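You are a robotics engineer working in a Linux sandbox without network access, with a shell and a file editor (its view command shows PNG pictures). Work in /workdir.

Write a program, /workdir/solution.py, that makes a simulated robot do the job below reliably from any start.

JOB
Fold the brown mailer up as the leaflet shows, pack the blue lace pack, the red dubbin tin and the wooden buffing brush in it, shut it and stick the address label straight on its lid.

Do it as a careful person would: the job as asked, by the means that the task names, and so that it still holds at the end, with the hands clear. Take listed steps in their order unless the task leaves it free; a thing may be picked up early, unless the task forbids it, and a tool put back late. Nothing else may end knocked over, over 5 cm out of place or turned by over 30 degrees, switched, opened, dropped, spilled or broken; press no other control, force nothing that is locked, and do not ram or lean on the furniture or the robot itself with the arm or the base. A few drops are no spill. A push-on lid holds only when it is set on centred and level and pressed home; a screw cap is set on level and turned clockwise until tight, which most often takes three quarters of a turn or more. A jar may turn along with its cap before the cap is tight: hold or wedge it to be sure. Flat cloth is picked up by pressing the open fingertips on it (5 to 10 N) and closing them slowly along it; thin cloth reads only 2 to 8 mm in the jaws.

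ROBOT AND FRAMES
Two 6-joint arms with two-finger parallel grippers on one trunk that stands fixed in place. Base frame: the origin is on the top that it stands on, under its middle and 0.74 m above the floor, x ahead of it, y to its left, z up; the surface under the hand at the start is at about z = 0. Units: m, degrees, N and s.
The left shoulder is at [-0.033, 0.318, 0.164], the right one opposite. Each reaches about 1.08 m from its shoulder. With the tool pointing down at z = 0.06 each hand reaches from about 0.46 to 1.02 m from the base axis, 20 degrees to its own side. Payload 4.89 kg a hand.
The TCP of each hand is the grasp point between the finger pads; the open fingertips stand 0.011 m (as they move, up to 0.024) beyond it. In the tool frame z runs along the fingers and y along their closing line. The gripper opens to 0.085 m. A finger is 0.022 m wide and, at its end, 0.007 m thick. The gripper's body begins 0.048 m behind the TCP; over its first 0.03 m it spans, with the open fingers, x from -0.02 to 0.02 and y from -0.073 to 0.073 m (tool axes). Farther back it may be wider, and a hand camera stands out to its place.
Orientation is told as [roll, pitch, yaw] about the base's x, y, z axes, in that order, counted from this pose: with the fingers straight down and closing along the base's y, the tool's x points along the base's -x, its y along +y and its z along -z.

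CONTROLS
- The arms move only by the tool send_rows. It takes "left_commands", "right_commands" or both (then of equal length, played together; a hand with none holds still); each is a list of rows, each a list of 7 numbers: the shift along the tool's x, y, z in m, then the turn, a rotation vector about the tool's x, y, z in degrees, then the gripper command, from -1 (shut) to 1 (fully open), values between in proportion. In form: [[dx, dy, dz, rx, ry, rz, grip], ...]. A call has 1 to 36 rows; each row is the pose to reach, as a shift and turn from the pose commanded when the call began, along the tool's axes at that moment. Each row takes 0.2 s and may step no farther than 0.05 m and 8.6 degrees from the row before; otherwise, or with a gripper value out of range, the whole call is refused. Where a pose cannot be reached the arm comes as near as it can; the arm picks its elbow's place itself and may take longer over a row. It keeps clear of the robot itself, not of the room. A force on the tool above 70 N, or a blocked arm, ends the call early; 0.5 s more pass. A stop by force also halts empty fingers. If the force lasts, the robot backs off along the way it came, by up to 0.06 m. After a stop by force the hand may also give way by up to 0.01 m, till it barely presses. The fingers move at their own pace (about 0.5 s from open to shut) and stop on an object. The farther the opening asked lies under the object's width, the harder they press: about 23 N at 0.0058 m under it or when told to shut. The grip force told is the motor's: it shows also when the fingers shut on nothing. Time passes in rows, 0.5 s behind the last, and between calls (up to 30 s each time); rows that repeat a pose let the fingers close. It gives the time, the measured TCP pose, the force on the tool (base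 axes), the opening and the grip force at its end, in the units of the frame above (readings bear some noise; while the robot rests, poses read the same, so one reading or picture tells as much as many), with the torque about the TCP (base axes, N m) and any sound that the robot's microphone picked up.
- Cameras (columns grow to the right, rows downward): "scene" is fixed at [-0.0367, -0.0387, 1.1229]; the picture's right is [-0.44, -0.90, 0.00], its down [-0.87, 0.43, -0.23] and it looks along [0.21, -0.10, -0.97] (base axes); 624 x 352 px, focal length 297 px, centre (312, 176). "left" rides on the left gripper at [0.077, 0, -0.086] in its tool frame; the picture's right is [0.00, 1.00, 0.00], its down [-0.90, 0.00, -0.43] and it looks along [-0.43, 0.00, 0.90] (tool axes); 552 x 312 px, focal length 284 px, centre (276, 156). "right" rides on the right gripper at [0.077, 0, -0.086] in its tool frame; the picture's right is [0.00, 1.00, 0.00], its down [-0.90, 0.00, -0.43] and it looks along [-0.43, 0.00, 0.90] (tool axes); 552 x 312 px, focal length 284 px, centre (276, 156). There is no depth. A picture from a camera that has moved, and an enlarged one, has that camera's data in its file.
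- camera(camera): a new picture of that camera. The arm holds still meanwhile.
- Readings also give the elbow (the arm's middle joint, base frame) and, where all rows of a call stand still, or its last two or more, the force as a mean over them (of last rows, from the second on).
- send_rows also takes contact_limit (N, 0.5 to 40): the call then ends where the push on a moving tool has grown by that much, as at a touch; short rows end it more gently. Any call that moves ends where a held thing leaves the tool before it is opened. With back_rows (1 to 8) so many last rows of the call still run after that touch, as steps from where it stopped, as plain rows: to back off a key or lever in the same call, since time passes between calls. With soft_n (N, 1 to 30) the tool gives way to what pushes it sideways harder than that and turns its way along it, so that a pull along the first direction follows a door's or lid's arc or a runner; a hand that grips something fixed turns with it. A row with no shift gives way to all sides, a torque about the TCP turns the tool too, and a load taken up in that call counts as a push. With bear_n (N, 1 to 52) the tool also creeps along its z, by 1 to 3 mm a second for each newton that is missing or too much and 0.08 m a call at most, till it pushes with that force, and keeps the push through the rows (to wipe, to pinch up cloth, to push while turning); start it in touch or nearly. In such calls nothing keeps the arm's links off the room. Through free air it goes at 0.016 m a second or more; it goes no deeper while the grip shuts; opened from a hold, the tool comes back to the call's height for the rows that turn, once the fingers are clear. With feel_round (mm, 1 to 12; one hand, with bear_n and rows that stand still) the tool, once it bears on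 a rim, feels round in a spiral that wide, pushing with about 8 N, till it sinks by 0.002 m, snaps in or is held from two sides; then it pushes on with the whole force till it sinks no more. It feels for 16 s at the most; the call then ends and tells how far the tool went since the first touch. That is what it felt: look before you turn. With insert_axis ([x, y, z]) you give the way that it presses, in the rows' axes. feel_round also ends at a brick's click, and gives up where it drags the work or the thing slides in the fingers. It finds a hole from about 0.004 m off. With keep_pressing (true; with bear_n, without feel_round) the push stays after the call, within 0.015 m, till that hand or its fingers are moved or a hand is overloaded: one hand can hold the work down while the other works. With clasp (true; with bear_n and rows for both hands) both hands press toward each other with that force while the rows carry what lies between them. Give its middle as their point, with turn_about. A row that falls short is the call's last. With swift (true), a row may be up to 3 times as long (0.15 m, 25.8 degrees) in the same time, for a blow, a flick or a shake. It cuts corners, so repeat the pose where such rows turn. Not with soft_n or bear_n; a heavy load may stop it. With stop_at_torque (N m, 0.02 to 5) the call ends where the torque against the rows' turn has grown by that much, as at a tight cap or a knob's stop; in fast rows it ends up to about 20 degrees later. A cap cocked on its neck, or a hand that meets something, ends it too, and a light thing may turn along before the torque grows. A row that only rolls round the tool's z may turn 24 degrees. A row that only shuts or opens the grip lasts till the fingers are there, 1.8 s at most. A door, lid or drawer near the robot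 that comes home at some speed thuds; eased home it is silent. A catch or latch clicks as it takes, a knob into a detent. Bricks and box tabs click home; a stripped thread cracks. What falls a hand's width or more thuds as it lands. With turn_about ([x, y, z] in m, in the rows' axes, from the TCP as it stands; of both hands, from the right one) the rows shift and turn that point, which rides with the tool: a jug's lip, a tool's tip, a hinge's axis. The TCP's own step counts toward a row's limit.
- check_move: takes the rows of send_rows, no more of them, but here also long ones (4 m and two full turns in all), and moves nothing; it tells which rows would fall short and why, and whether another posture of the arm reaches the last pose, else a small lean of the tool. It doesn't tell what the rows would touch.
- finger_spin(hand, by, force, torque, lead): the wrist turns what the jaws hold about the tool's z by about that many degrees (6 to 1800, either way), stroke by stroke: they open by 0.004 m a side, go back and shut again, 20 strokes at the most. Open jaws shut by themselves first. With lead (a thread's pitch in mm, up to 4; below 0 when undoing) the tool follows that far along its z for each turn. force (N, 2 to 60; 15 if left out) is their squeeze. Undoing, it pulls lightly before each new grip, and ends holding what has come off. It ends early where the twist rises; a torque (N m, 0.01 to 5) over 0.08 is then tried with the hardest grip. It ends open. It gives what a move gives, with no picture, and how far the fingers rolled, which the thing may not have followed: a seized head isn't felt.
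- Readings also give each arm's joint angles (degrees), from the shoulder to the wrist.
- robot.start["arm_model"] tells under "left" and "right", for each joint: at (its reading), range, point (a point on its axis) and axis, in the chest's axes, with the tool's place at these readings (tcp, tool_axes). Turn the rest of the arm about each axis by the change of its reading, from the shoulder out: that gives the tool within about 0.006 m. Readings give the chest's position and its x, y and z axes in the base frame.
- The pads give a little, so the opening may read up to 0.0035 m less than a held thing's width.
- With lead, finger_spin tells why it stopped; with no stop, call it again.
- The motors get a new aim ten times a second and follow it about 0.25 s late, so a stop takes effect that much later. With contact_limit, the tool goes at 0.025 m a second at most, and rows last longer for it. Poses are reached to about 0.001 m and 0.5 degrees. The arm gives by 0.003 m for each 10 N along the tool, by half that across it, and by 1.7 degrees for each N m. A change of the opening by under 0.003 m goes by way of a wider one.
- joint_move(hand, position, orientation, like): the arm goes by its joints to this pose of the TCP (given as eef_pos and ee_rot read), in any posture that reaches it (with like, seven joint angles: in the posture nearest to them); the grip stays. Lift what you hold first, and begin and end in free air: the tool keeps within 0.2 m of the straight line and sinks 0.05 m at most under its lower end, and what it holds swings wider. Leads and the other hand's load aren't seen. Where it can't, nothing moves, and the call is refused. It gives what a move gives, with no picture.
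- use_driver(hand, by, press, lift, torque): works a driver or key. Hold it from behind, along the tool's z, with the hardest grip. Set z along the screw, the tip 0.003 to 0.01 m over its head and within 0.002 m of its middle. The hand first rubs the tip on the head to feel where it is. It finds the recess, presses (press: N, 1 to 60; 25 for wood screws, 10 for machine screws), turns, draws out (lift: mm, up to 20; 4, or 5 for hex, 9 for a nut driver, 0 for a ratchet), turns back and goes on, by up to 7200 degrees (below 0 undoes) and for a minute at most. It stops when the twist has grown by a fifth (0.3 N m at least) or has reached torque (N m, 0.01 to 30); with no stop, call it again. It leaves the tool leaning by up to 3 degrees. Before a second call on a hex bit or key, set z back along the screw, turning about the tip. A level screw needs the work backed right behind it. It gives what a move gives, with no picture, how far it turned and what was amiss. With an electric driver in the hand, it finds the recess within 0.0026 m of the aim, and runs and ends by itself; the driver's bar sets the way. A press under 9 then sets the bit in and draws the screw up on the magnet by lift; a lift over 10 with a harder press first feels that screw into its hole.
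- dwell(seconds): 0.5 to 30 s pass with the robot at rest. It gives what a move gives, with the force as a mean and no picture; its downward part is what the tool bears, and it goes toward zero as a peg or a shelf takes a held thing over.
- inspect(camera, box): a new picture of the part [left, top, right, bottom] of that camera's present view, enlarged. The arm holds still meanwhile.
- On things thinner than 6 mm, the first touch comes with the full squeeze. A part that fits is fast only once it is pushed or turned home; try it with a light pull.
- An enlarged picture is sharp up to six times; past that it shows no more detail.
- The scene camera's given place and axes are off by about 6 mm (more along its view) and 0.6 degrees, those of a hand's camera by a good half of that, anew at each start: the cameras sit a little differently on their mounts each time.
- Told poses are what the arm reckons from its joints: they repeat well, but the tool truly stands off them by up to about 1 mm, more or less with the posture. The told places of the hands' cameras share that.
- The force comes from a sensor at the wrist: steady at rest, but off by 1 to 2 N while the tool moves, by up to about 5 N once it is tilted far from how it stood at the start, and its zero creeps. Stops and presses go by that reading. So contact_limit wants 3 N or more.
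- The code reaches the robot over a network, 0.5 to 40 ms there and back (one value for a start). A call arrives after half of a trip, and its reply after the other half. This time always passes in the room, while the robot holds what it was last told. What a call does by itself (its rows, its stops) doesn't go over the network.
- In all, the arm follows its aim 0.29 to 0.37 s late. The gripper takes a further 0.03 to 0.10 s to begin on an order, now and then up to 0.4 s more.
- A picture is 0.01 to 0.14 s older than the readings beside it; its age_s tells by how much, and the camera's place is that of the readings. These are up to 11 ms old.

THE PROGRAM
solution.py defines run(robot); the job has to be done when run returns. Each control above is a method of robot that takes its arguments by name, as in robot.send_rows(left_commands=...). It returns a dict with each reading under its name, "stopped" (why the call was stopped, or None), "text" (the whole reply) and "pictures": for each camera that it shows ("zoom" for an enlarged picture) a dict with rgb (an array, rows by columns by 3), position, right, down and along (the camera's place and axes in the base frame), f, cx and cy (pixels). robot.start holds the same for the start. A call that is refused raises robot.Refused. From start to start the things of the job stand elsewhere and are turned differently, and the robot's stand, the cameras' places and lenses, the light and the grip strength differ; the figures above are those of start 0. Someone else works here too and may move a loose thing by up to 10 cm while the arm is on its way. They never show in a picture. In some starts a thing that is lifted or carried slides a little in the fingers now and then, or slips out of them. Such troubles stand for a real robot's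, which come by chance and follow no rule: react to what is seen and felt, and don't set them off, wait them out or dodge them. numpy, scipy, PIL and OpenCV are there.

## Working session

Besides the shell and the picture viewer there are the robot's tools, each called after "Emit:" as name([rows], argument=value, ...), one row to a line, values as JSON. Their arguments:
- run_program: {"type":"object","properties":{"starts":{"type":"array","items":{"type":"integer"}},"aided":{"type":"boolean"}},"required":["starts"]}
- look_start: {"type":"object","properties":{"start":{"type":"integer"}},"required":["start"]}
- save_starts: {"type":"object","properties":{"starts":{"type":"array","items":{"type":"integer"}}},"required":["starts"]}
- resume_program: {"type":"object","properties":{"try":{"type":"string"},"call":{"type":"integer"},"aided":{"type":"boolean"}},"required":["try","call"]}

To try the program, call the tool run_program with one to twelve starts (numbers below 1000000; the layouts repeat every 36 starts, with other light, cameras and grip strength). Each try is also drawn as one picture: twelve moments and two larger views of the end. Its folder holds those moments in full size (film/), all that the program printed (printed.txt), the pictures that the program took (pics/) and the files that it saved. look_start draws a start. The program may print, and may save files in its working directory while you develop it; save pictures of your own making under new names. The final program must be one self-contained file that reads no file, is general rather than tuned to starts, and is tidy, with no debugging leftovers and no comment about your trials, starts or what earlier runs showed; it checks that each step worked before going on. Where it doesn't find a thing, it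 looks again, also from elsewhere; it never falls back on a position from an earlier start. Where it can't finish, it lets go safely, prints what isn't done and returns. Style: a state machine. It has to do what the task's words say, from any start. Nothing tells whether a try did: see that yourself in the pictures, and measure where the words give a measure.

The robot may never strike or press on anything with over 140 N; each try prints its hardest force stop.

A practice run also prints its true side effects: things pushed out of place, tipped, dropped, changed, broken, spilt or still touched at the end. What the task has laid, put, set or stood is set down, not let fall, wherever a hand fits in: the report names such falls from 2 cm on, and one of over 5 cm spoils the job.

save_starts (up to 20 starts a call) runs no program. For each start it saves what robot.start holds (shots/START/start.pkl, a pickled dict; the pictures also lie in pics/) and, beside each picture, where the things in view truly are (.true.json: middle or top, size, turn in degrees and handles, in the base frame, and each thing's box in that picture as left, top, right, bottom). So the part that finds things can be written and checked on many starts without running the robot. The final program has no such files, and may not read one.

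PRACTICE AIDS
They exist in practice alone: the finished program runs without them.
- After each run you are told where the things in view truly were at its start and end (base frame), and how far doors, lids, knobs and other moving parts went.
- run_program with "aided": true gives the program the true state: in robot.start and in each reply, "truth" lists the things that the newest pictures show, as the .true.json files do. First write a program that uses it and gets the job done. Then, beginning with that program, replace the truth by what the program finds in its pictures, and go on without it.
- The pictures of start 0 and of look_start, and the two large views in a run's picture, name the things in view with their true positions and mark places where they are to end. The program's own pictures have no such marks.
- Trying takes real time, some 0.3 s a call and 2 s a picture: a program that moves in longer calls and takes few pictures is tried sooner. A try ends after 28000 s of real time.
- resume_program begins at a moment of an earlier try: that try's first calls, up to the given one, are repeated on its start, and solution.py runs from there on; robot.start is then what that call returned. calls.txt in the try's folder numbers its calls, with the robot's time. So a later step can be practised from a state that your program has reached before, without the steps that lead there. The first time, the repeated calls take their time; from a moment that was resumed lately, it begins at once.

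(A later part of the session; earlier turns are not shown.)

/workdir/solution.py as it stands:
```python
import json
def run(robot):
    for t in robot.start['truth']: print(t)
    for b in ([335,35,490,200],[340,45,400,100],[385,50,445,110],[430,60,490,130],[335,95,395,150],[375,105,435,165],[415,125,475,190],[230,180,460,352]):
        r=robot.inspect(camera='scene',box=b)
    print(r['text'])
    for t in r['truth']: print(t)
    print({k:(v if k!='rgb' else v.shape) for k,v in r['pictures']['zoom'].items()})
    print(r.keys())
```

View /workdir/pics/leaf.png

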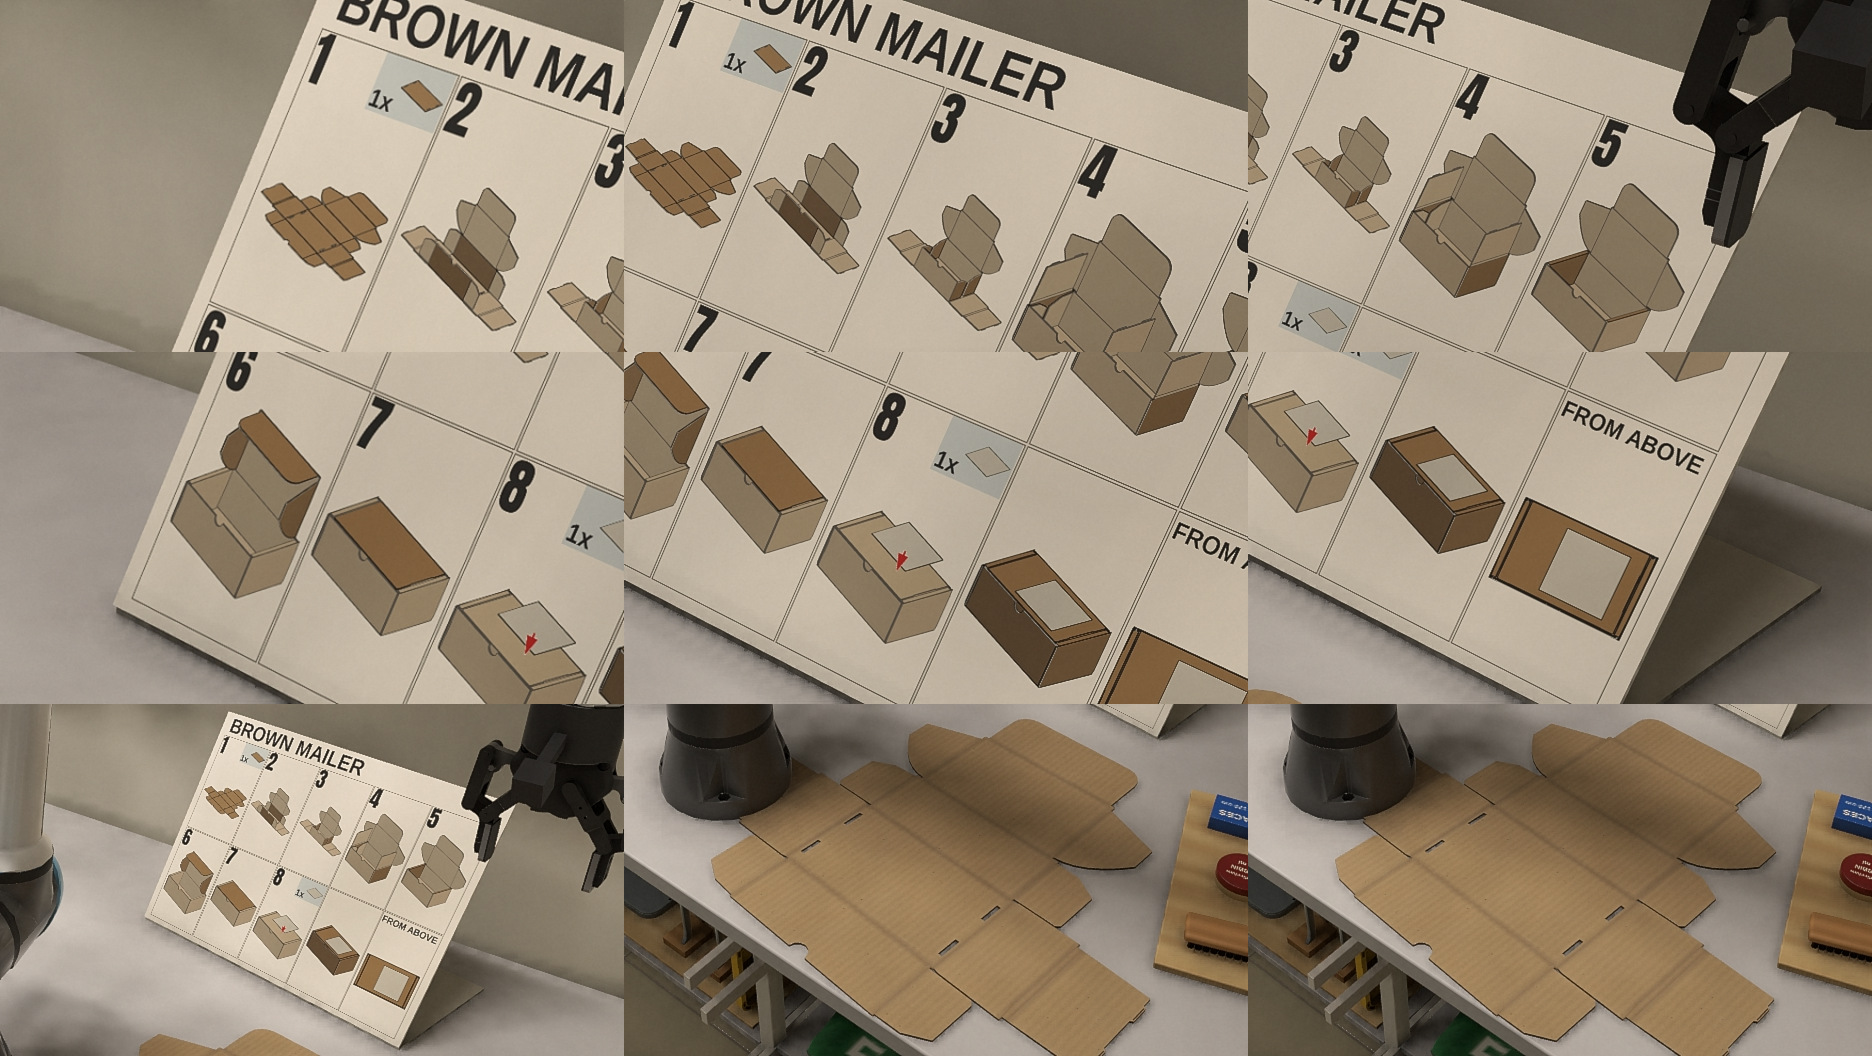

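```bash
mkdir -p /workdir/dev && cd /workdir
cat > dev/kin.py <<'E'
import numpy as np
from scipy.spatial.transform import Rotation

DOWN = np.diag([-1.0, 1.0, -1.0])
MIRROR = np.diag([1.0, -1.0, 1.0])
HANDS = ("left", "right")
X, Y, Z = np.eye(3)


def rot(axis, degrees):
    axis = np.asarray(axis, float)
    return Rotation.from_rotvec(axis / np.linalg.norm(axis) * np.radians(degrees)).as_matrix()


def pose(p=(0, 0, 0), R=None):
    T = np.eye(4)
    T[:3, 3] = p
    if R is not None:
        T[:3, :3] = R
    return T


def inv(T):
    return pose(-T[:3, :3].T @ T[:3, 3], T[:3, :3].T)


def apply(T, pts):
    return np.asarray(pts, float) @ T[:3, :3].T + T[:3, 3]


def shifted(T, d):
    return pose(T[:3, 3] + d, T[:3, :3])


def wrap(a):
    return (a + 180.0) % 360.0 - 180.0


def between(A, B, step=0.04, turn=8.0, least=1):
    """Poses from A (left out) to B, evenly spaced."""
    rv = Rotation.from_matrix(A[:3, :3].T @ B[:3, :3]).as_rotvec()
    d = B[:3, 3] - A[:3, 3]
    n = max(least, int(np.ceil(max(np.linalg.norm(d) / step, np.degrees(np.linalg.norm(rv)) / turn) - 1e-6)))
    return [pose(A[:3, 3] + d * k / n, A[:3, :3] @ Rotation.from_rotvec(rv * k / n).as_matrix())
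            for k in range(1, n + 1)]


BASE = np.array([0.06, -0.42, 0.164])
L1, L2, OFF, L5, L6 = 0.425, 0.392, 0.134, 0.1, 0.242
LIM = np.array([[-170, 170], [-95, 112], [2, 164], [-66, 273], [-170, 170], [-175, 175]], float)


def ik(hand, T, flip=False):
    p, R = T[:3, 3], T[:3, :3]
    if hand == "left":
        p, R = MIRROR @ p, MIRROR @ R @ MIRROR
    w = p - L6 * R[:, 2] - BASE
    rho = np.hypot(w[0], w[1])
    if rho <= OFF:
        return None
    q1 = np.arctan2(w[1], w[0]) - np.arcsin(OFF / rho)
    Rl = rot(Z, -np.degrees(q1)) @ R
    a = Rl[:, 2]
    s = -1 if flip else 1
    q5 = s * np.arccos(np.clip(-a[1], -1, 1))
    phi = np.arctan2(-s * a[0], -s * a[2])
    r, h = np.sqrt(rho ** 2 - OFF ** 2) - L5 * np.cos(phi), w[2] + L5 * np.sin(phi)
    c = (r * r + h * h - L1 ** 2 - L2 ** 2) / (2 * L1 * L2)
    if abs(c) >= 1:
        return None
    q3 = np.arccos(c)
    q2 = np.arctan2(r, h) - np.arctan2(L2 * np.sin(q3), L1 + L2 * np.cos(q3))
    q4 = (np.degrees(q2 + q3 - phi) + 76) % 360 - 76
    M = (rot(Y, np.degrees(phi)) @ rot(X, np.degrees(q5) - 90) @ DOWN).T @ Rl
    return np.array([wrap(np.degrees(q1)), np.degrees(q2), np.degrees(q3), q4, np.degrees(q5),
                     np.degrees(np.arctan2(M[1, 0], M[0, 0]))])


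def reading_pose(r, hand):
    return pose(r[hand + "_eef_pos"], Rotation.from_euler("xyz", r[hand + "_ee_rot"], degrees=True).as_matrix() @ DOWN)
E
cat > dev/exp.py <<'E'

import time
np.set_printoptions(precision=1, suppress=True, linewidth=200)


class Rig:
    def __init__(self, robot):
        self.robot = robot
        self.r = robot.start
        self.cmd = {h: reading_pose(self.r, h) for h in HANDS}
        self.grip = {h: float(np.clip(self.r[h + "_finger_gap"] / 0.0425 - 1, -1, 1)) for h in HANDS}
        for h in HANDS:
            if self.r[h + "_grip_force"] > 5: self.grip[h] = -1
        self.T = {}
        self.note(self.r)

    def note(self, r):
        self.r = r
        self.fresh = {t['name'].replace('brown mailer ', ''): t for t in (r.get('truth') or [])}
        self.T.update(self.fresh)
        return r

    def M(self):
        m = self.T['brown mailer']
        return pose([m['centre'][0], m['centre'][1], 0], rot(Z, m['yaw']))

    def at(self, h):
        return reading_pose(self.r, h)

    def play(self, paths, grips=None, **kw):
        n = max(len(p) for p in paths.values())
        if grips: self.grip.update(grips)
        for i in range(0, n, 36):
            args = {}
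            last = {}
            for h, p in paths.items():
                p = list(p) + [p[-1]] * (n - len(p))
                rows = []
                for T in p[i:i + 36]:
                    D = inv(self.cmd[h]) @ T
                    rows.append([float(v) for v in (*D[:3, 3], *Rotation.from_matrix(D[:3, :3]).as_rotvec(degrees=True), self.grip[h])])
                    last[h] = T
                args[h + "_commands"] = rows
            r = self.note(self.robot.send_rows(**args, **kw))
            self.cmd.update(last)
            if r['stopped']:
                print('  STOP', r['stopped'])
                for h in paths: self.cmd[h] = self.at(h)
                break
        return r

    def go(self, h, T, grip=None, step=0.04, turn=8, hold=0, **kw):
        return self.play({h: between(self.cmd[h], T, step, turn) + [T] * hold}, None if grip is None else {h: grip}, **kw)

    def jm(self, h, T, flip=False):
        q = ik(h, T, flip)
        e = Rotation.from_matrix(T[:3, :3] @ DOWN).as_euler('xyz', degrees=True)
        r = self.note(self.robot.joint_move(hand=h, position=T[:3, 3].tolist(), orientation=e.tolist(), like=np.insert(q, 2, 0).tolist()))
        self.cmd[h] = T
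        if r['stopped']: print('  STOP', r['stopped'])
        return r

    def show(self, tag, hands=HANDS, look=None):
        r = self.r
        if look: self.note(self.robot.camera(camera=look))
        s = '%s t=%.0f' % (tag, r['clock'])
        M = self.M()
        for h in hands:
            s += ' | %s %s F%s g%.1f' % (h[0], (inv(M) @ reading_pose(r, h))[:3, 3] * 1000, np.array(r[h + '_contact_force']) @ M[:3, :3], r[h + '_finger_gap'] * 1000)
        if 'brown mailer' in self.fresh:
            m = self.fresh['brown mailer']
            s += ' | M %s y%.0f t%.0f' % (m['centre'], m['yaw'], m['tilt'])
        s += ' ' + ' '.join('%s=%.0f' % (''.join(w[0] for w in n.split()), t['now']) for n, t in sorted(self.fresh.items()) if 'now' in t and abs(t['now']) > 0.6)
        for k in r:
            if 'sound' in k or 'hear' in k: s += ' SOUND %s %s' % (k, r[k])
        print(s)
        self.r = r


def mm(*v):
    return np.array(v, float) / 1000

E
cat > dev/mk.sh <<'E'
#!/bin/bash
cd /workdir; cat dev/kin.py dev/exp.py - > solution.py
E
chmod +x dev/mk.sh
cd dev && python3 -c "
from kin import *
import pickle
for s in (0,1,11,26,30):
    r=pickle.load(open(f'../shots/{s}/start.pkl','rb'))
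    for h in HANDS: print(s,h,r[h+'_eef_pos'],r[h+'_ee_rot'],np.round(ik(h,reading_pose(r,h)),1),r[h+'_joint angles'],r['arm_model'][h]['point'][0],r['chest position'])
"
./mk.sh <<'E'
def run(robot):
    g=Rig(robot); M=g.M(); t0=time.time()
    g.show('start')
    T=M@pose(mm(-40,0,200),rot(Z,-90)@DOWN)
    print(ik('right',T))
    r=g.go('right',T); print(r['text'], r.keys(), type(r['pictures']), time.time()-t0)
    g.show('above')
    g.go('right',shifted(T,mm(0,0,-175)))
    r=g.go('right',shifted(T,mm(0,0,-195)),step=0.002,contact_limit=5); print(r['text'])
    g.show('touch')
    g.go('right',shifted(g.cmd['right'],mm(0,0,-2)),hold=2)
    g.show('press')
    g.go('right',shifted(g.cmd['right'],mm(30,-60,0)),step=0.01)
    g.show('drag')
    g.go('right',g.cmd['right']@pose(R=rot(Z,15)),turn=3)
    g.show('turn')
    print(time.time()-t0)
E
```

```text
0 left [0.3843, -0.0585, 0.3114] [0.1, -0.1, 0.0] [42.5  9.7 84.6 94.3 89.9 42.5] [42.6, 9.7, 0.0, 84.6, 94.3, 90.1, 42.5] [0.06, 0.42, 0.0] [0.0, 0.0, 0.164]
0 right [0.2053, -0.7859, 0.3112] [0.0, 0.0, 0.0] [-88.2 -16.6 109.2  92.6  90.  -88.2] [-88.3, -16.6, 0.0, 109.3, 92.7, 90.0, -88.3] [0.06, -0.42, 0.0] [0.0, 0.0, 0.164]
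1 left [0.3188, 0.7913, 0.3056] [-0.1, 0.0, 0.0] [-72.4  -7.8 103.2  95.4  90.  -72.4] [-72.4, -7.8, 0.0, 103.3, 95.4, 90.0, -72.4] [0.06, 0.42, 0.0] [-0.0001, 0.0001, 0.1639]
1 right [0.4738, 0.0241, 0.2468] [0.1, 0.0, 0.0] [ 34.2  14.9  87.8 102.7  90.1  34.2] [34.3, 15.0, 0.0, 87.7, 102.6, 89.9, 34.2] [0.06, -0.42, 0.0] [-0.0001, 0.0001, 0.1639]
11 left [0.4662, -0.0888, 0.289] [0.0, 0.0, 0.0] [39.5 20.2 74.5 94.7 90.  39.5] [39.5, 20.2, 0.0, 74.5, 94.6, 90.0, 39.5] [0.06, 0.42, 0.0] [0.0001, 0.0002, 0.164]
11 right [0.494, -0.5692, 0.243] [0.0, -0.1, -0.1] [-36.   -5.4 110.5 105.2  90.1 -35.9] [-36.0, -5.4, 0.0, 110.5, 105.2, 89.9, -35.9] [0.06, -0.42, 0.0] [0.0001, 0.0002, 0.164]
26 left [0.4702, -0.0683, 0.27] [-0.1, 0.1, 0.1] [37.8 18.6 79.5 98.  90.1 37.9] [37.8, 18.6, 0.0, 79.4, 97.9, 89.8, 37.9] [0.06, 0.42, 0.0] [0.0, 0.0001, 0.1641]
26 right [0.3512, -0.8916, 0.3167] [0.0, 0.0, 0.0] [-72.3   6.3  87.7  94.1  90.  -72.3] [-72.4, 6.3, 0.0, 87.7, 94.0, 90.0, -72.4] [0.06, -0.42, 0.0] [0.0, 0.0001, 0.1641]
30 left [0.5591, -0.0478, 0.3149] [0.1, 0.0, -0.1] [31.9 24.9 64.  88.8 89.9 31.8] [31.9, 24.9, 0.0, 63.9, 88.8, 90.1, 31.8] [0.06, 0.42, 0.0] [-0.0, -0.0001, 0.164]
30 right [0.5125, -0.2815, 0.3151] [0.0, 0.0, 0.0] [ 0.6 -5.  99.4 94.4 90.   0.6] [0.6, -5.0, 0.0, 99.4, 94.4, 90.0, 0.5] [0.06, -0.42, 0.0] [-0.0, -0.0001, 0.164]
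```

Emit:
run_program(starts=[3], aided=true)

```text
start 3: the program ran to its end; ended at 12 s after 6 calls; force stops 0; side effects: none; picture: runs/004_start3/film.png
truly, at the start (base frame, m): brown mailer middle [0.214, 0.37, 0.002], turned 104.0 degrees; blue lace pack middle [0.145, 0.87, 0.018], turned 130.0 degrees; brown mailer inside top [0.21, 0.369, 0.003], turned 104.0 degrees; red dubbin tin middle [0.077, 0.811, 0.018], turned 126.0 degrees; wooden buffing brush middle [0.016, 0.744, 0.019], turned 137.0 degrees; address label middle [0.2, -0.017, 0.075], turned 71.0 degrees; goods board middle [0.08, 0.807, 0.005], turned 134.0 degrees; brown mailer right inner wall middle [0.161, 0.588, 0.002], turned to 0.0 degrees (shut 90.0, open 0.0); brown mailer right wall top middle [0.171, 0.548, 0.002], turned to 0.0 degrees (shut 90.0, open 0.0); brown mailer right outer wall middle [0.18, 0.508, 0.002], turned to -0.0 degrees (shut 90.0, open 0.0); brown mailer left inner wall middle [0.266, 0.151, 0.002], turned to 0.0 degrees (shut 90.0, open 0.0); brown mailer right front ear middle [0.278, 0.515, 0.002], turned to -0.0 degrees (shut 90.0, open 0.0); label feeder middle [0.165, -0.005, 0.038], turned 71.0 degrees; brown mailer left wall top middle [0.257, 0.191, 0.002], turned to 0.0 degrees (shut 90.0, open 0.0); brown mailer right back ear middle [0.091, 0.47, 0.002], turned to 0.0 degrees (shut 90.0, open 0.0); brown mailer left front ear middle [0.337, 0.269, 0.002], turned to -0.0 degrees (shut 90.0, open 0.0)
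truly, at the end (base frame, m): brown mailer middle [0.214, 0.37, 0.002], turned 104.0 degrees; blue lace pack middle [0.145, 0.87, 0.018], turned 130.0 degrees; brown mailer inside top [0.21, 0.369, 0.003], turned 104.0 degrees; red dubbin tin middle [0.077, 0.811, 0.018], turned 126.0 degrees; wooden buffing brush middle [0.016, 0.744, 0.019], turned 137.0 degrees; brown mailer left inner wall middle [0.266, 0.151, 0.002], turned to 0.0 degrees (shut 90.0, open 0.0); brown mailer left wall top middle [0.257, 0.191, 0.002], turned to 0.0 degrees (shut 90.0, open 0.0); brown mailer left front ear middle [0.337, 0.269, 0.002], turned to -0.0 degrees (shut 90.0, open 0.0); brown mailer left outer wall middle [0.247, 0.232, 0.002], turned to -0.0 degrees (shut 90.0, open 0.0); brown mailer left back ear middle [0.15, 0.224, 0.002], turned to 0.0 degrees (shut 90.0, open 0.0); brown mailer front wall middle [0.308, 0.392, 0.002], turned to 0.0 degrees (shut 90.0, open 0.0); label feeder middle [0.165, -0.005, 0.038], turned 71.0 degrees; goods board middle [0.08, 0.807, 0.005], turned 134.0 degrees; brown mailer back wall middle [0.119, 0.347, 0.002], turned to -0.0 degrees (shut 90.0, open 0.0); brown mailer left lid wing middle [0.054, 0.207, 0.002], turned to 0.0 degrees (shut 90.0, open 0.0); brown mailer right inner wall middle [0.161, 0.588, 0.002], turned to 0.0 degrees (shut 90.0, open 0.0)
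truly, parts that move: brown mailer right inner wall turns from 90 (shut) to 0 (open) degrees: 0 at the start, 0 to 0 on the way, 0 at the end; brown mailer right wall top turns from 90 (shut) to 0 (open) degrees: 0 at the start, 0 to 0 on the way, 0 at the end; brown mailer right outer wall turns from 90 (shut) to 0 (open) degrees: -0 at the start, -0 to -0 on the way, -0 at the end; brown mailer left inner wall turns from 90 (shut) to 0 (open) degrees: 0 at the start, 0 to 0 on the way, 0 at the end; brown mailer right front ear turns from 90 (shut) to 0 (open) degrees: -0 at the start, -0 to -0 on the way, -0 at the end; brown mailer left wall top turns from 90 (shut) to 0 (open) degrees: 0 at the start, 0 to 0 on the way, 0 at the end; brown mailer right back ear turns from 90 (shut) to 0 (open) degrees: 0 at the start, 0 to 0 on the way, 0 at the end; brown mailer left front ear turns from 90 (shut) to 0 (open) degrees: -0 at the start, -0 to -0 on the way, -0 at the end
er_gap: 0.085
right_grip_force: 0.0
right_joint angles: [58.3, 27.3, 0.0, 72.8, 100.1, 89.9, 48.9]
right_elbow: [0.1561, -0.251, 0.542]
right hand out of reach, approached as far as the arm can: row 8 (row 8: the arm would meet the other arm; short by 0.019 m and 1.0 degrees)
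right joints allow a turn about the tool's z of: [120.0, -220.0]
chest position: [-0.0002, -0.0001, 0.164]
chest axes: [[1.0, 0.0001, 0.0], [-0.0001, 1.0, 0.0], [0.0, 0.0, 1.0]] dict_keys(['stopped', 'text', 'clock', 'left_eef_pos', 'left_ee_rot', 'left_contact_force', 'left_wrist_torque', 'left_finger_gap', 'left_grip_force', 'left_joint angles', 'left_elbow', 'right_eef_pos', 'right_ee_rot', 'right_contact_force', 'right_wrist_torque', 'right_finger_gap', 'right_grip_force', 'right_joint angles', 'right_elbow', 'right hand out of reach, approached as far as the arm can', "right joints allow a turn about the tool's z of", 'chest position', 'chest axes', 'truth', 'pictures']) <class 'dict'> 2.692256212234497
above t=2 | l [428.5 -47.3 248.3] F[ 0.   0.  -0.2] g85.0 | r [-157.3  -52.4  231.7] F[-0.9 -0.2  0.1] g85.0 | M [0.214, 0.37, 0.002] y104 t0 
clock: 6.7
left_eef_pos: [0.1563, 0.7972, 0.2483]
left_ee_rot: [-0.1, 0.0, 0.1]
left_contact_force: [0.1, 0.0, -0.1]
left_wrist_torque: [-0.01, 0.02, -0.01]
left_finger_gap: 0.085
left_grip_force: 0.0
left_joint angles: [-95.8, -16.0, 0.0, 118.1, 102.0, 90.0, -95.7]
left_elbow: [0.0788, 0.3039, 0.5719]
right_eef_pos: [0.3036, 0.2308, 0.0368]
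right_ee_rot: [0.2, 0.1, 9.4]
right_contact_force: [0.2, -0.2, 0.4]
right_wrist_torque: [0.03, -0.01, 0.01]
right_finger_gap: 0.085
right_grip_force: 0.0
right_joint angles: [58.3, 37.5, 0.0, 87.1, 124.7, 89.8, 48.9]
right_elbow: [0.1902, -0.1959, 0.5011]
right joints allow a turn about the tool's z of: [120.0, -220.0]
chest position: [-0.0002, -0.0001, 0.164]
chest axes: [[1.0, 0.0, 0.0], [0.0, 1.0, 0.0], [0.0, 0.0, 1.0]]
touch t=7 | l [428.5 -47.4 248.3] F[-0.  -0.1 -0.1] g85.0 | r [-156.7  -53.3   36.8] F[-0.2 -0.1  0.4] g85.0 | M [0.214, 0.37, 0.002] y104 t0 
press t=8 | l [428.5 -47.4 248.3] F[ 0.1  0.1 -0.3] g85.0 | r [-156.6  -53.3   34.7] F[-0.2 -0.4  0.5] g85.0 | M [0.214, 0.37, 0.002] y104 t0 
drag t=10 | l [428.5 -47.4 248.3] F[ 0.   0.1 -0.4] g85.0 | r [-223.6  -62.8   35.2] F[-0.1  0.1  0. ] g85.0 | M [0.214, 0.37, 0.002] y104 t0 
turn t=12 | l [428.5 -47.4 248.3] F[ 0.1  0.2 -0.2] g85.0 | r [-223.4  -62.7   34.7] F[ 0.5 -0.1  0.6] g85.0 | M [0.214, 0.37, 0.002] y104 t0 
11.928220510482788
```

```bash
cd /workdir && python3 - <<'E'
s=open('dev/exp.py').read()
s=s.replace("""            if r['stopped']:
                print('  STOP', r['stopped'])
                for h in paths""","""            short = [(k, r[k]) for k in r if 'out of reach' in k]
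            if r['stopped'] or short:
                print('  STOP', r['stopped'], short)
                for h in paths""")
open('dev/exp.py','w').write(s)
E
dev/mk.sh <<'E'
def run(robot):
    g=Rig(robot); M=g.M(); t0=time.time()
    g.show('start')
    if M[1,3]>0:
        T=M@pose(mm(-170,0,150),rot(Z,-90)@DOWN)
        r=g.go('right',T)
        g.go('right',shifted(T,mm(0,0,-128)))
        r=g.go('right',shifted(T,mm(0,0,-145)),step=0.002,contact_limit=5); print(r['text'][-500:], r['pictures'].keys())
        g.show('touch',['right'])
        g.go('right',shifted(g.cmd['right'],mm(0,0,-2)),hold=2)
        g.show('press',['right'])
        for k in range(2):
            g.go('right',shifted(g.cmd['right'],mm(20,0,0)),step=0.01)
            g.show('drag',['right'])
        g.go('right',g.cmd['right']@pose(R=rot(Z,15)),turn=3)
        g.show('turn',['right'])
        g.go('right',shifted(g.cmd['right'],mm(-40,30,0)),step=0.01)
        g.show('drag',['right'])
    else:
        g.jm('left',pose([0.35,0.15,0.3],DOWN))
        T=M@pose(mm(0,200,150),rot(Z,90)@DOWN)
        T=M@pose(mm(-20,190,150),rot(Z,90)@DOWN)
        print(ik('right',T))
        g.jm('right',pose([0.35,-0.45,0.3],DOWN))
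        g.jm('right',T)
        r=robot.camera(camera='right')
        g.show('r')
    print(time.time()-t0)
E
```

```text
(no output)
```

Emit:
run_program(starts=[3,0], aided=true)

```text
start 3: the program ran to its end; ended at 13 s after 8 calls; force stops 0; side effects: kit box left side is still touched; kit box left inner is still touched; picture: runs/005_start3/film.png
truly, at the start (base frame, m): brown mailer middle [0.214, 0.37, 0.002], turned 104.0 degrees; blue lace pack middle [0.145, 0.87, 0.018], turned 130.0 degrees; brown mailer inside top [0.21, 0.369, 0.003], turned 104.0 degrees; red dubbin tin middle [0.077, 0.811, 0.018], turned 126.0 degrees; wooden buffing brush middle [0.016, 0.744, 0.019], turned 137.0 degrees; address label middle [0.2, -0.017, 0.075], turned 71.0 degrees; goods board middle [0.08, 0.807, 0.005], turned 134.0 degrees; brown mailer right inner wall middle [0.161, 0.588, 0.002], turned to 0.0 degrees (shut 90.0, open 0.0); brown mailer right wall top middle [0.171, 0.548, 0.002], turned to 0.0 degrees (shut 90.0, open 0.0); brown mailer right outer wall middle [0.18, 0.508, 0.002], turned to -0.0 degrees (shut 90.0, open 0.0); brown mailer left inner wall middle [0.266, 0.151, 0.002], turned to 0.0 degrees (shut 90.0, open 0.0); brown mailer right front ear middle [0.278, 0.515, 0.002], turned to -0.0 degrees (shut 90.0, open 0.0); label feeder middle [0.165, -0.005, 0.038], turned 71.0 degrees; brown mailer left wall top middle [0.257, 0.191, 0.002], turned to 0.0 degrees (shut 90.0, open 0.0); brown mailer right back ear middle [0.091, 0.47, 0.002], turned to 0.0 degrees (shut 90.0, open 0.0); brown mailer left front ear middle [0.337, 0.269, 0.002], turned to -0.0 degrees (shut 90.0, open 0.0)
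truly, at the end (base frame, m): brown mailer middle [0.213, 0.389, 0.002], turned 104.0 degrees; blue lace pack middle [0.145, 0.87, 0.018], turned 130.0 degrees; red dubbin tin middle [0.077, 0.811, 0.018], turned 126.0 degrees; wooden buffing brush middle [0.016, 0.744, 0.019], turned 137.0 degrees; address label middle [0.2, -0.017, 0.075], turned 71.0 degrees; brown mailer left outer wall middle [0.248, 0.252, 0.002], turned to -0.0 degrees (shut 90.0, open 0.0); brown mailer left wall top middle [0.258, 0.211, 0.002], turned to -0.1 degrees (shut 90.0, open 0.0); brown mailer left inner wall middle [0.268, 0.171, 0.002], turned to 0.1 degrees (shut 90.0, open 0.0); brown mailer left front ear middle [0.337, 0.29, 0.002], turned to 0.1 degrees (shut 90.0, open 0.0); brown mailer left back ear middle [0.151, 0.243, 0.002], turned to 0.0 degrees (shut 90.0, open 0.0); brown mailer front wall middle [0.307, 0.413, 0.002], turned to 0.0 degrees (shut 90.0, open 0.0); brown mailer back wall middle [0.118, 0.365, 0.002], turned to -0.0 degrees (shut 90.0, open 0.0); brown mailer left lid wing middle [0.056, 0.224, 0.002], turned to 0.0 degrees (shut 90.0, open 0.0); brown mailer lid middle [0.025, 0.341, 0.002], turned to 0.0 degrees (shut 90.0, open 0.0); goods board middle [0.08, 0.807, 0.005], turned 134.0 degrees; label feeder middle [0.165, -0.005, 0.038], turned 71.0 degrees
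truly, parts that move: brown mailer right inner wall turns from 90 (shut) to 0 (open) degrees: 0 at the start, 0 to 0 on the way, 0 at the end; brown mailer right wall top turns from 90 (shut) to 0 (open) degrees: 0 at the start, 0 to 0 on the way, 0 at the end; brown mailer right outer wall turns from 90 (shut) to 0 (open) degrees: -0 at the start, -0 to -0 on the way, -0 at the end; brown mailer left inner wall turns from 90 (shut) to 0 (open) degrees: 0 at the start, 0 to 0.1 on the way, 0.1 at the end; brown mailer right front ear turns from 90 (shut) to 0 (open) degrees: -0 at the start, -0 to -0 on the way, -0 at the end; brown mailer left wall top turns from 90 (shut) to 0 (open) degrees: 0 at the start, -0.1 to 0 on the way, -0.1 at the end; brown mailer right back ear turns from 90 (shut) to 0 (open) degrees: 0 at the start, 0 to 0 on the way, 0 at the end; brown mailer left front ear turns from 90 (shut) to 0 (open) degrees: -0 at the start, -0 to 0.1 on the way, 0.1 at the end
start t=0 | l [428.5 -47.4 248.3] F[0. 0. 0.] g85.0 | r [-408.3 -167.   300.4] F[0. 0. 0.] g85.0 | M [0.214, 0.37, 0.002] y104 t0 
  STOP stopped in row 7 (right hand): the force on the tool changed by as much as was asked; the commanded pose now lies on the row's line, as far along as the tool got []
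 [-0.02, -0.03, 0.0]
right_finger_gap: 0.085
right_grip_force: 0.7
right_joint angles: [60.8, 35.1, 0.0, 95.5, 130.6, 89.9, 46.9]
right_elbow: [0.1729, -0.203, 0.5123]
right joints allow a turn about the tool's z of: [120.0, -220.0]
chest position: [-0.0002, -0.0001, 0.164]
chest axes: [[1.0, 0.0, 0.0], [0.0, 1.0, 0.0], [0.0, 0.0, 1.0]]
stopped in row 7 (right hand): the force on the tool changed by as much as was asked; the commanded pose now lies on the row's line, as far along as the tool got dict_keys([])
touch t=6 | r [-169.5   -0.5   13.8] F[0.  0.  1.3] g85.0 | M [0.214, 0.37, 0.002] y104 t0 
press t=7 | r [-169.4   -0.5   13.7] F[-0.7  0.7  5. ] g85.0 | M [0.214, 0.37, 0.002] y104 t0 
drag t=8 | r [-172.2   -6.9   13.5] F[-0.6  3.6  8.1] g85.4 | M [0.223, 0.37, 0.002] y105 t0 
drag t=9 | r [-174.7  -11.9   13.6] F[1.2 2.9 6.7] g85.4 | M [0.235, 0.37, 0.002] y106 t0 
turn t=11 | r [-175.2  -12.6   13.8] F[-0.3  0.8  6.4] g85.0 | M [0.235, 0.37, 0.002] y106 t0 
drag t=13 | r [-159.9   -4.8   13.5] F[-2.4 -2.2  6.5] g85.4 | M [0.213, 0.389, 0.002] y104 t0 
22.31429100036621

start 0: the program ran to its end; ended at 5 s after 4 calls; force stops 0; side effects: none; picture: runs/005_start0/film.png
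truly, at the start (base frame, m): brown mailer middle [0.133, -0.193, 0.002], turned -74.0 degrees; blue lace pack middle [0.301, -0.579, 0.018], turned -65.0 degrees; brown mailer inside top [0.137, -0.192, 0.003], turned -74.0 degrees; red dubbin tin middle [0.382, -0.539, 0.018], turned -69.0 degrees; wooden buffing brush middle [0.458, -0.491, 0.019], turned -58.0 degrees; address label middle [0.124, 0.176, 0.075], turned -111.0 degrees; brown mailer tuck flap middle [0.407, -0.115, 0.002], turned to -0.0 degrees (shut 90.0, open 0.0); mailer leaflet middle [0.588, -0.175, 0.133], turned -88.0 degrees; brown mailer lid middle [0.319, -0.14, 0.002], turned to -0.0 degrees (shut 90.0, open 0.0); brown mailer left lid wing middle [0.285, -0.024, 0.002], turned to 0.0 degrees (shut 90.0, open 0.0); brown mailer back wall middle [0.227, -0.167, 0.002], turned to -0.0 degrees (shut 90.0, open 0.0); brown mailer left back ear middle [0.19, -0.045, 0.002], turned to 0.0 degrees (shut 90.0, open 0.0); brown mailer right lid wing middle [0.352, -0.256, 0.002], turned to 0.0 degrees (shut 90.0, open 0.0); brown mailer right back ear middle [0.26, -0.289, 0.002], turned to 0.0 degrees (shut 90.0, open 0.0); label feeder middle [0.158, 0.163, 0.038], turned -111.0 degrees; brown mailer left outer wall middle [0.094, -0.057, 0.002], turned to -0.0 degrees (shut 90.0, open 0.0)
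truly, at the end (base frame, m): brown mailer middle [0.133, -0.193, 0.002], turned -74.0 degrees; brown mailer inside top [0.137, -0.192, 0.003], turned -74.0 degrees; wooden buffing brush middle [0.458, -0.491, 0.019], turned -58.0 degrees; address label middle [0.124, 0.176, 0.075], turned -111.0 degrees; brown mailer lid middle [0.319, -0.14, 0.002], turned to -0.0 degrees (shut 90.0, open 0.0); brown mailer back wall middle [0.227, -0.167, 0.002], turned to -0.0 degrees (shut 90.0, open 0.0); brown mailer tuck flap middle [0.407, -0.115, 0.002], turned to -0.0 degrees (shut 90.0, open 0.0); brown mailer left lid wing middle [0.285, -0.024, 0.002], turned to 0.0 degrees (shut 90.0, open 0.0); brown mailer left back ear middle [0.19, -0.045, 0.002], turned to 0.0 degrees (shut 90.0, open 0.0); brown mailer right lid wing middle [0.352, -0.256, 0.002], turned to 0.0 degrees (shut 90.0, open 0.0); brown mailer right back ear middle [0.26, -0.289, 0.002], turned to 0.0 degrees (shut 90.0, open 0.0); brown mailer left outer wall middle [0.094, -0.057, 0.002], turned to -0.0 degrees (shut 90.0, open 0.0); mailer leaflet middle [0.588, -0.175, 0.133], turned -88.0 degrees; brown mailer right outer wall middle [0.172, -0.33, 0.002], turned to -0.0 degrees (shut 90.0, open 0.0); brown mailer left inner wall middle [0.071, 0.023, 0.002], turned to 0.0 degrees (shut 90.0, open 0.0); brown mailer right wall top middle [0.183, -0.37, 0.002], turned to 0.0 degrees (shut 90.0, open 0.0)
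truly, parts that move: brown mailer tuck flap turns from 90 (shut) to 0 (open) degrees: -0 at the start, -0 to -0 on the way, -0 at the end; brown mailer lid turns from 90 (shut) to 0 (open) degrees: -0 at the start, -0 to -0 on the way, -0 at the end; brown mailer left lid wing turns from 90 (shut) to 0 (open) degrees: 0 at the start, 0 to 0 on the way, 0 at the end; brown mailer back wall turns from 90 (shut) to 0 (open) degrees: -0 at the start, -0 to -0 on the way, -0 at the end; brown mailer left back ear turns from 90 (shut) to 0 (open) degrees: 0 at the start, 0 to 0 on the way, 0 at the end; brown mailer right lid wing turns from 90 (shut) to 0 (open) degrees: 0 at the start, 0 to 0 on the way, 0 at the end; brown mailer right back ear turns from 90 (shut) to 0 (open) degrees: 0 at the start, 0 to 0 on the way, 0 at the end; brown mailer left outer wall turns from 90 (shut) to 0 (open) degrees: -0 at the start, -0 to -0 on the way, -0 at the end
start t=0 | l [-60.  278.6 311.4] F[0. 0. 0.] g85.1 | r [589.9 -93.9 311.2] F[0. 0. 0.] g85.1 | M [0.133, -0.193, 0.002] y-74 t0 
[ 29.9 -10.5 129.4 119.   90.   13.9]
r t=5 | l [-269.8  303.3  300.1] F[-0.1  0.2  0.5] g85.1 | r [-20.4 189.7 150.2] F[ 0.2  0.3 -0.1] g85.1 | M [0.133, -0.193, 0.002] y-74 t0 
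6.030830383300781
```

```bash
cd /workdir && dev/mk.sh <<'E'
def run(robot):
    g=Rig(robot); M=g.M(); t0=time.time()
    g.jm('left',pose([0.35,0.15,0.3],DOWN))
    g.jm('right',pose([0.35,-0.45,0.3],DOWN))
    g.jm('right',pose([0.33,-0.2,0.25],DOWN))
    g.jm('left',pose([0.33,-0.02,0.27],rot(X,-115)@rot(Z,-90)@DOWN))
    robot.camera(camera='left')
    g.go('right',pose([0.33,-0.2,0.25],rot(Z,90)@DOWN))
    robot.camera(camera='left')
    g.go('right',g.cmd['right'],grip=-1)
    robot.camera(camera='left')
    g.go('right',pose([0.33,-0.2,0.25],rot(Z,0)@DOWN))
    robot.camera(camera='left')
    g.jm('left',pose([0.35,0.15,0.3],DOWN))
    # right presses on back wall
    T=M@pose(mm(0,75,100),rot(X,-15)@rot(Z,-90)@DOWN); print(ik('right',T))
    g.go('right',T,grip=1)
    g.go('right',shifted(T,mm(0,0,-75)))
    g.go('right',shifted(T,mm(0,0,-95)),step=0.002,contact_limit=5)
    g.go('right',shifted(g.cmd['right'],mm(0,0,-5)),hold=2)
    g.show('press')
    R=rot(X,10)@rot(Z,180)@DOWN
    def tip(y,z,R=R): # inner lower corner of shut fingers
        return M@pose(mm(40,y,z)-R@mm(0,-7.5,24),R)
    print(ik('left',tip(-145,20)))
    g.go('left',g.cmd['left'],grip=-1)
    g.jm('left',tip(-145,150))
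    g.go('left',tip(-145,8))
    g.go('left',tip(-145,-5),step=0.001,contact_limit=4); g.show('table')
    g.go('left',tip(-145,0.8)); g.show('hover')
    g.go('left',tip(-130,0.8),step=0.001,contact_limit=4); g.show('edge')
    g.go('left',tip(-134.5,0.8)); g.show('edge')
    g.play({'left':[tip(-58.9-75*np.cos(a),0.8+75*np.sin(a)) for a in np.radians(np.arange(2,31,2))]}); g.show('lift',look='left')
    print(time.time()-t0)
E
```

```text
(no output)
```

Emit:
run_program(starts=[28], aided=true)

```text
start 28: the program crashed; ended at 5 s after 4 calls; force stops 0; side effects: none; picture: runs/006_start28/film.png
truly, at the start (base frame, m): brown mailer middle [0.264, -0.175, 0.002], turned 120.0 degrees; brown mailer inside top [0.261, -0.177, 0.003], turned 120.0 degrees; red dubbin tin middle [0.208, -0.655, 0.018], turned -83.0 degrees; wooden buffing brush middle [0.294, -0.627, 0.019], turned -72.0 degrees; address label middle [0.105, 0.16, 0.075], turned -76.0 degrees; mailer leaflet middle [0.561, -0.169, 0.133], turned -89.0 degrees; goods board middle [0.207, -0.651, 0.005], turned -75.0 degrees; brown mailer front wall middle [0.348, -0.126, 0.002], turned to 0.0 degrees (shut 90.0, open 0.0); brown mailer left front ear middle [0.411, -0.236, 0.002], turned to -0.0 degrees (shut 90.0, open 0.0); brown mailer right front ear middle [0.284, -0.018, 0.002], turned to -0.0 degrees (shut 90.0, open 0.0)
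truly, at the end (base frame, m): brown mailer middle [0.264, -0.175, 0.002], turned 120.0 degrees; blue lace pack middle [0.12, -0.674, 0.018], turned -79.0 degrees; brown mailer inside top [0.261, -0.177, 0.003], turned 120.0 degrees; address label middle [0.105, 0.16, 0.075], turned -76.0 degrees; brown mailer front wall middle [0.348, -0.126, 0.002], turned to 0.0 degrees (shut 90.0, open 0.0); brown mailer left front ear middle [0.411, -0.236, 0.002], turned to -0.0 degrees (shut 90.0, open 0.0); brown mailer left outer wall middle [0.336, -0.298, 0.002], turned to -0.0 degrees (shut 90.0, open 0.0); mailer leaflet middle [0.561, -0.169, 0.133], turned -89.0 degrees; brown mailer left wall top middle [0.357, -0.334, 0.002], turned to 0.0 degrees (shut 90.0, open 0.0); brown mailer back wall middle [0.18, -0.225, 0.002], turned to -0.0 degrees (shut 90.0, open 0.0); brown mailer left back ear middle [0.245, -0.333, 0.002], turned to 0.0 degrees (shut 90.0, open 0.0); brown mailer left inner wall middle [0.378, -0.37, 0.002], turned to 0.0 degrees (shut 90.0, open 0.0); brown mailer right front ear middle [0.284, -0.018, 0.002], turned to -0.0 degrees (shut 90.0, open 0.0); brown mailer right outer wall middle [0.193, -0.053, 0.002], turned to -0.0 degrees (shut 90.0, open 0.0); label feeder middle [0.141, 0.169, 0.038], turned -76.0 degrees; brown mailer right back ear middle [0.118, -0.114, 0.002], turned to 0.0 degrees (shut 90.0, open 0.0)
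truly, parts that move: brown mailer front wall turns from 90 (shut) to 0 (open) degrees: 0 at the start, 0 to 0 on the way, 0 at the end; brown mailer left front ear turns from 90 (shut) to 0 (open) degrees: -0 at the start, -0 to -0 on the way, -0 at the end; brown mailer right front ear turns from 90 (shut) to 0 (open) degrees: -0 at the start, -0 to -0 on the way, -0 at the end; brown mailer right inner wall turns from 90 (shut) to 0 (open) degrees: 0 at the start, 0 to 0 on the way, 0 at the end; brown mailer right wall top turns from 90 (shut) to 0 (open) degrees: 0 at the start, 0 to 0 on the way, 0 at the end; brown mailer right outer wall turns from 90 (shut) to 0 (open) degrees: -0 at the start, -0 to -0 on the way, -0 at the end; brown mailer left inner wall turns from 90 (shut) to 0 (open) degrees: 0 at the start, 0 to 0 on the way, 0 at the end; brown mailer left outer wall turns from 90 (shut) to 0 (open) degrees: -0 at the start, -0 to -0 on the way, -0 at the end
Traceback (most recent call last):
  File "solution.py", line 169, in run
    g.jm('left',pose([0.33,-0.02,0.27],rot(X,-115)@rot(Z,-90)@DOWN))
    ~~~~^^^^^^^^^^^^^^^^^^^^^^^^^^^^^^^^^^^^^^^^^^^^^^^^^^^^^^^^^^^^
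  File "solution.py", line 139, in jm
    r = self.note(self.robot.joint_move(hand=h, position=T[:3, 3].tolist(), orientation=e.tolist(), like=np.insert(q, 2, 0).tolist()))
                  ~~~~~~~~~~~~~~~~~~~~~^^^^^^^^^^^^^^^^^^^^^^^^^^^^^^^^^^^^^^^^^^^^^^^^^^^^^^^^^^^^^^^^^^^^^^^^^^^^^^^^^^^^^^^^^^^^^^
Refused: it found no way there; nothing moved
```

```bash
cd /workdir && cat >> dev/exp.py <<'E'

def project(cam, pts):
    d = np.atleast_2d(pts) - cam['position']
    z = d @ cam['along']
    return np.c_[cam['cx'] + cam['f'] * (d @ cam['right']) / z, cam['cy'] + cam['f'] * (d @ cam['down']) / z]

E
python3 - <<'E'
s=open('/workdir/solution.py').read()
s=s[s.index('def run(robot)'):]
a=s.index("    g.jm('right',pose([0.33,-0.2,0.25],DOWN))"); b=s.index("    # right presses")
s=s[:a]+s[b:]
s=s.replace("    g.jm('left',pose([0.35,0.15,0.3],DOWN))","""    if M[1,3]>0:
        cam=robot.start['pictures']['scene']; c=cam['position']; print(c)
        p=np.array([0.45,-0.1,c[2]-0.08]); d=c-p; yaw=np.degrees(np.arctan2(d[1],d[0]))
        for a,gr in ((90,1),(180,1),(180,-1),(90,-1)):
            g.go('right',pose(p,rot(Z,yaw+a)@DOWN),grip=gr)
            u=project(cam,[p+[0,0,-0.03],p+[0,0,0.2]]); h=u[0,1]-u[1,1]
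            robot.inspect(camera='scene',box=[int(u[0,0]-h/2),int(u[1,1]),int(u[0,0]+h/2),int(u[0,1])])
        return
    g.jm('left',pose([0.35,0.15,0.3],DOWN))""")
open('/workdir/dev/t1.py','w').write(s)
E
dev/mk.sh < dev/t1.py; cat shots/9/pics/000_scene.json shots/31/pics/000_scene.json
```

```text
{"position": [0.6854, -0.4125, 0.4446], "right": [0.8614, 0.5079, 0.0], "down": [0.177, -0.3002, -0.9373], "along": [-0.4761, 0.8074, -0.3485], "f": 483.6, "cx": 312.0, "cy": 176.0, "age_s": 0.104}{"position": [0.7116, -0.7821, 0.4342], "right": [0.8929, 0.4502, 0.0], "down": [0.1108, -0.2197, -0.9693], "along": [-0.4364, 0.8655, -0.246], "f": 483.6, "cx": 312.0, "cy": 176.0, "age_s": 0.029}
```

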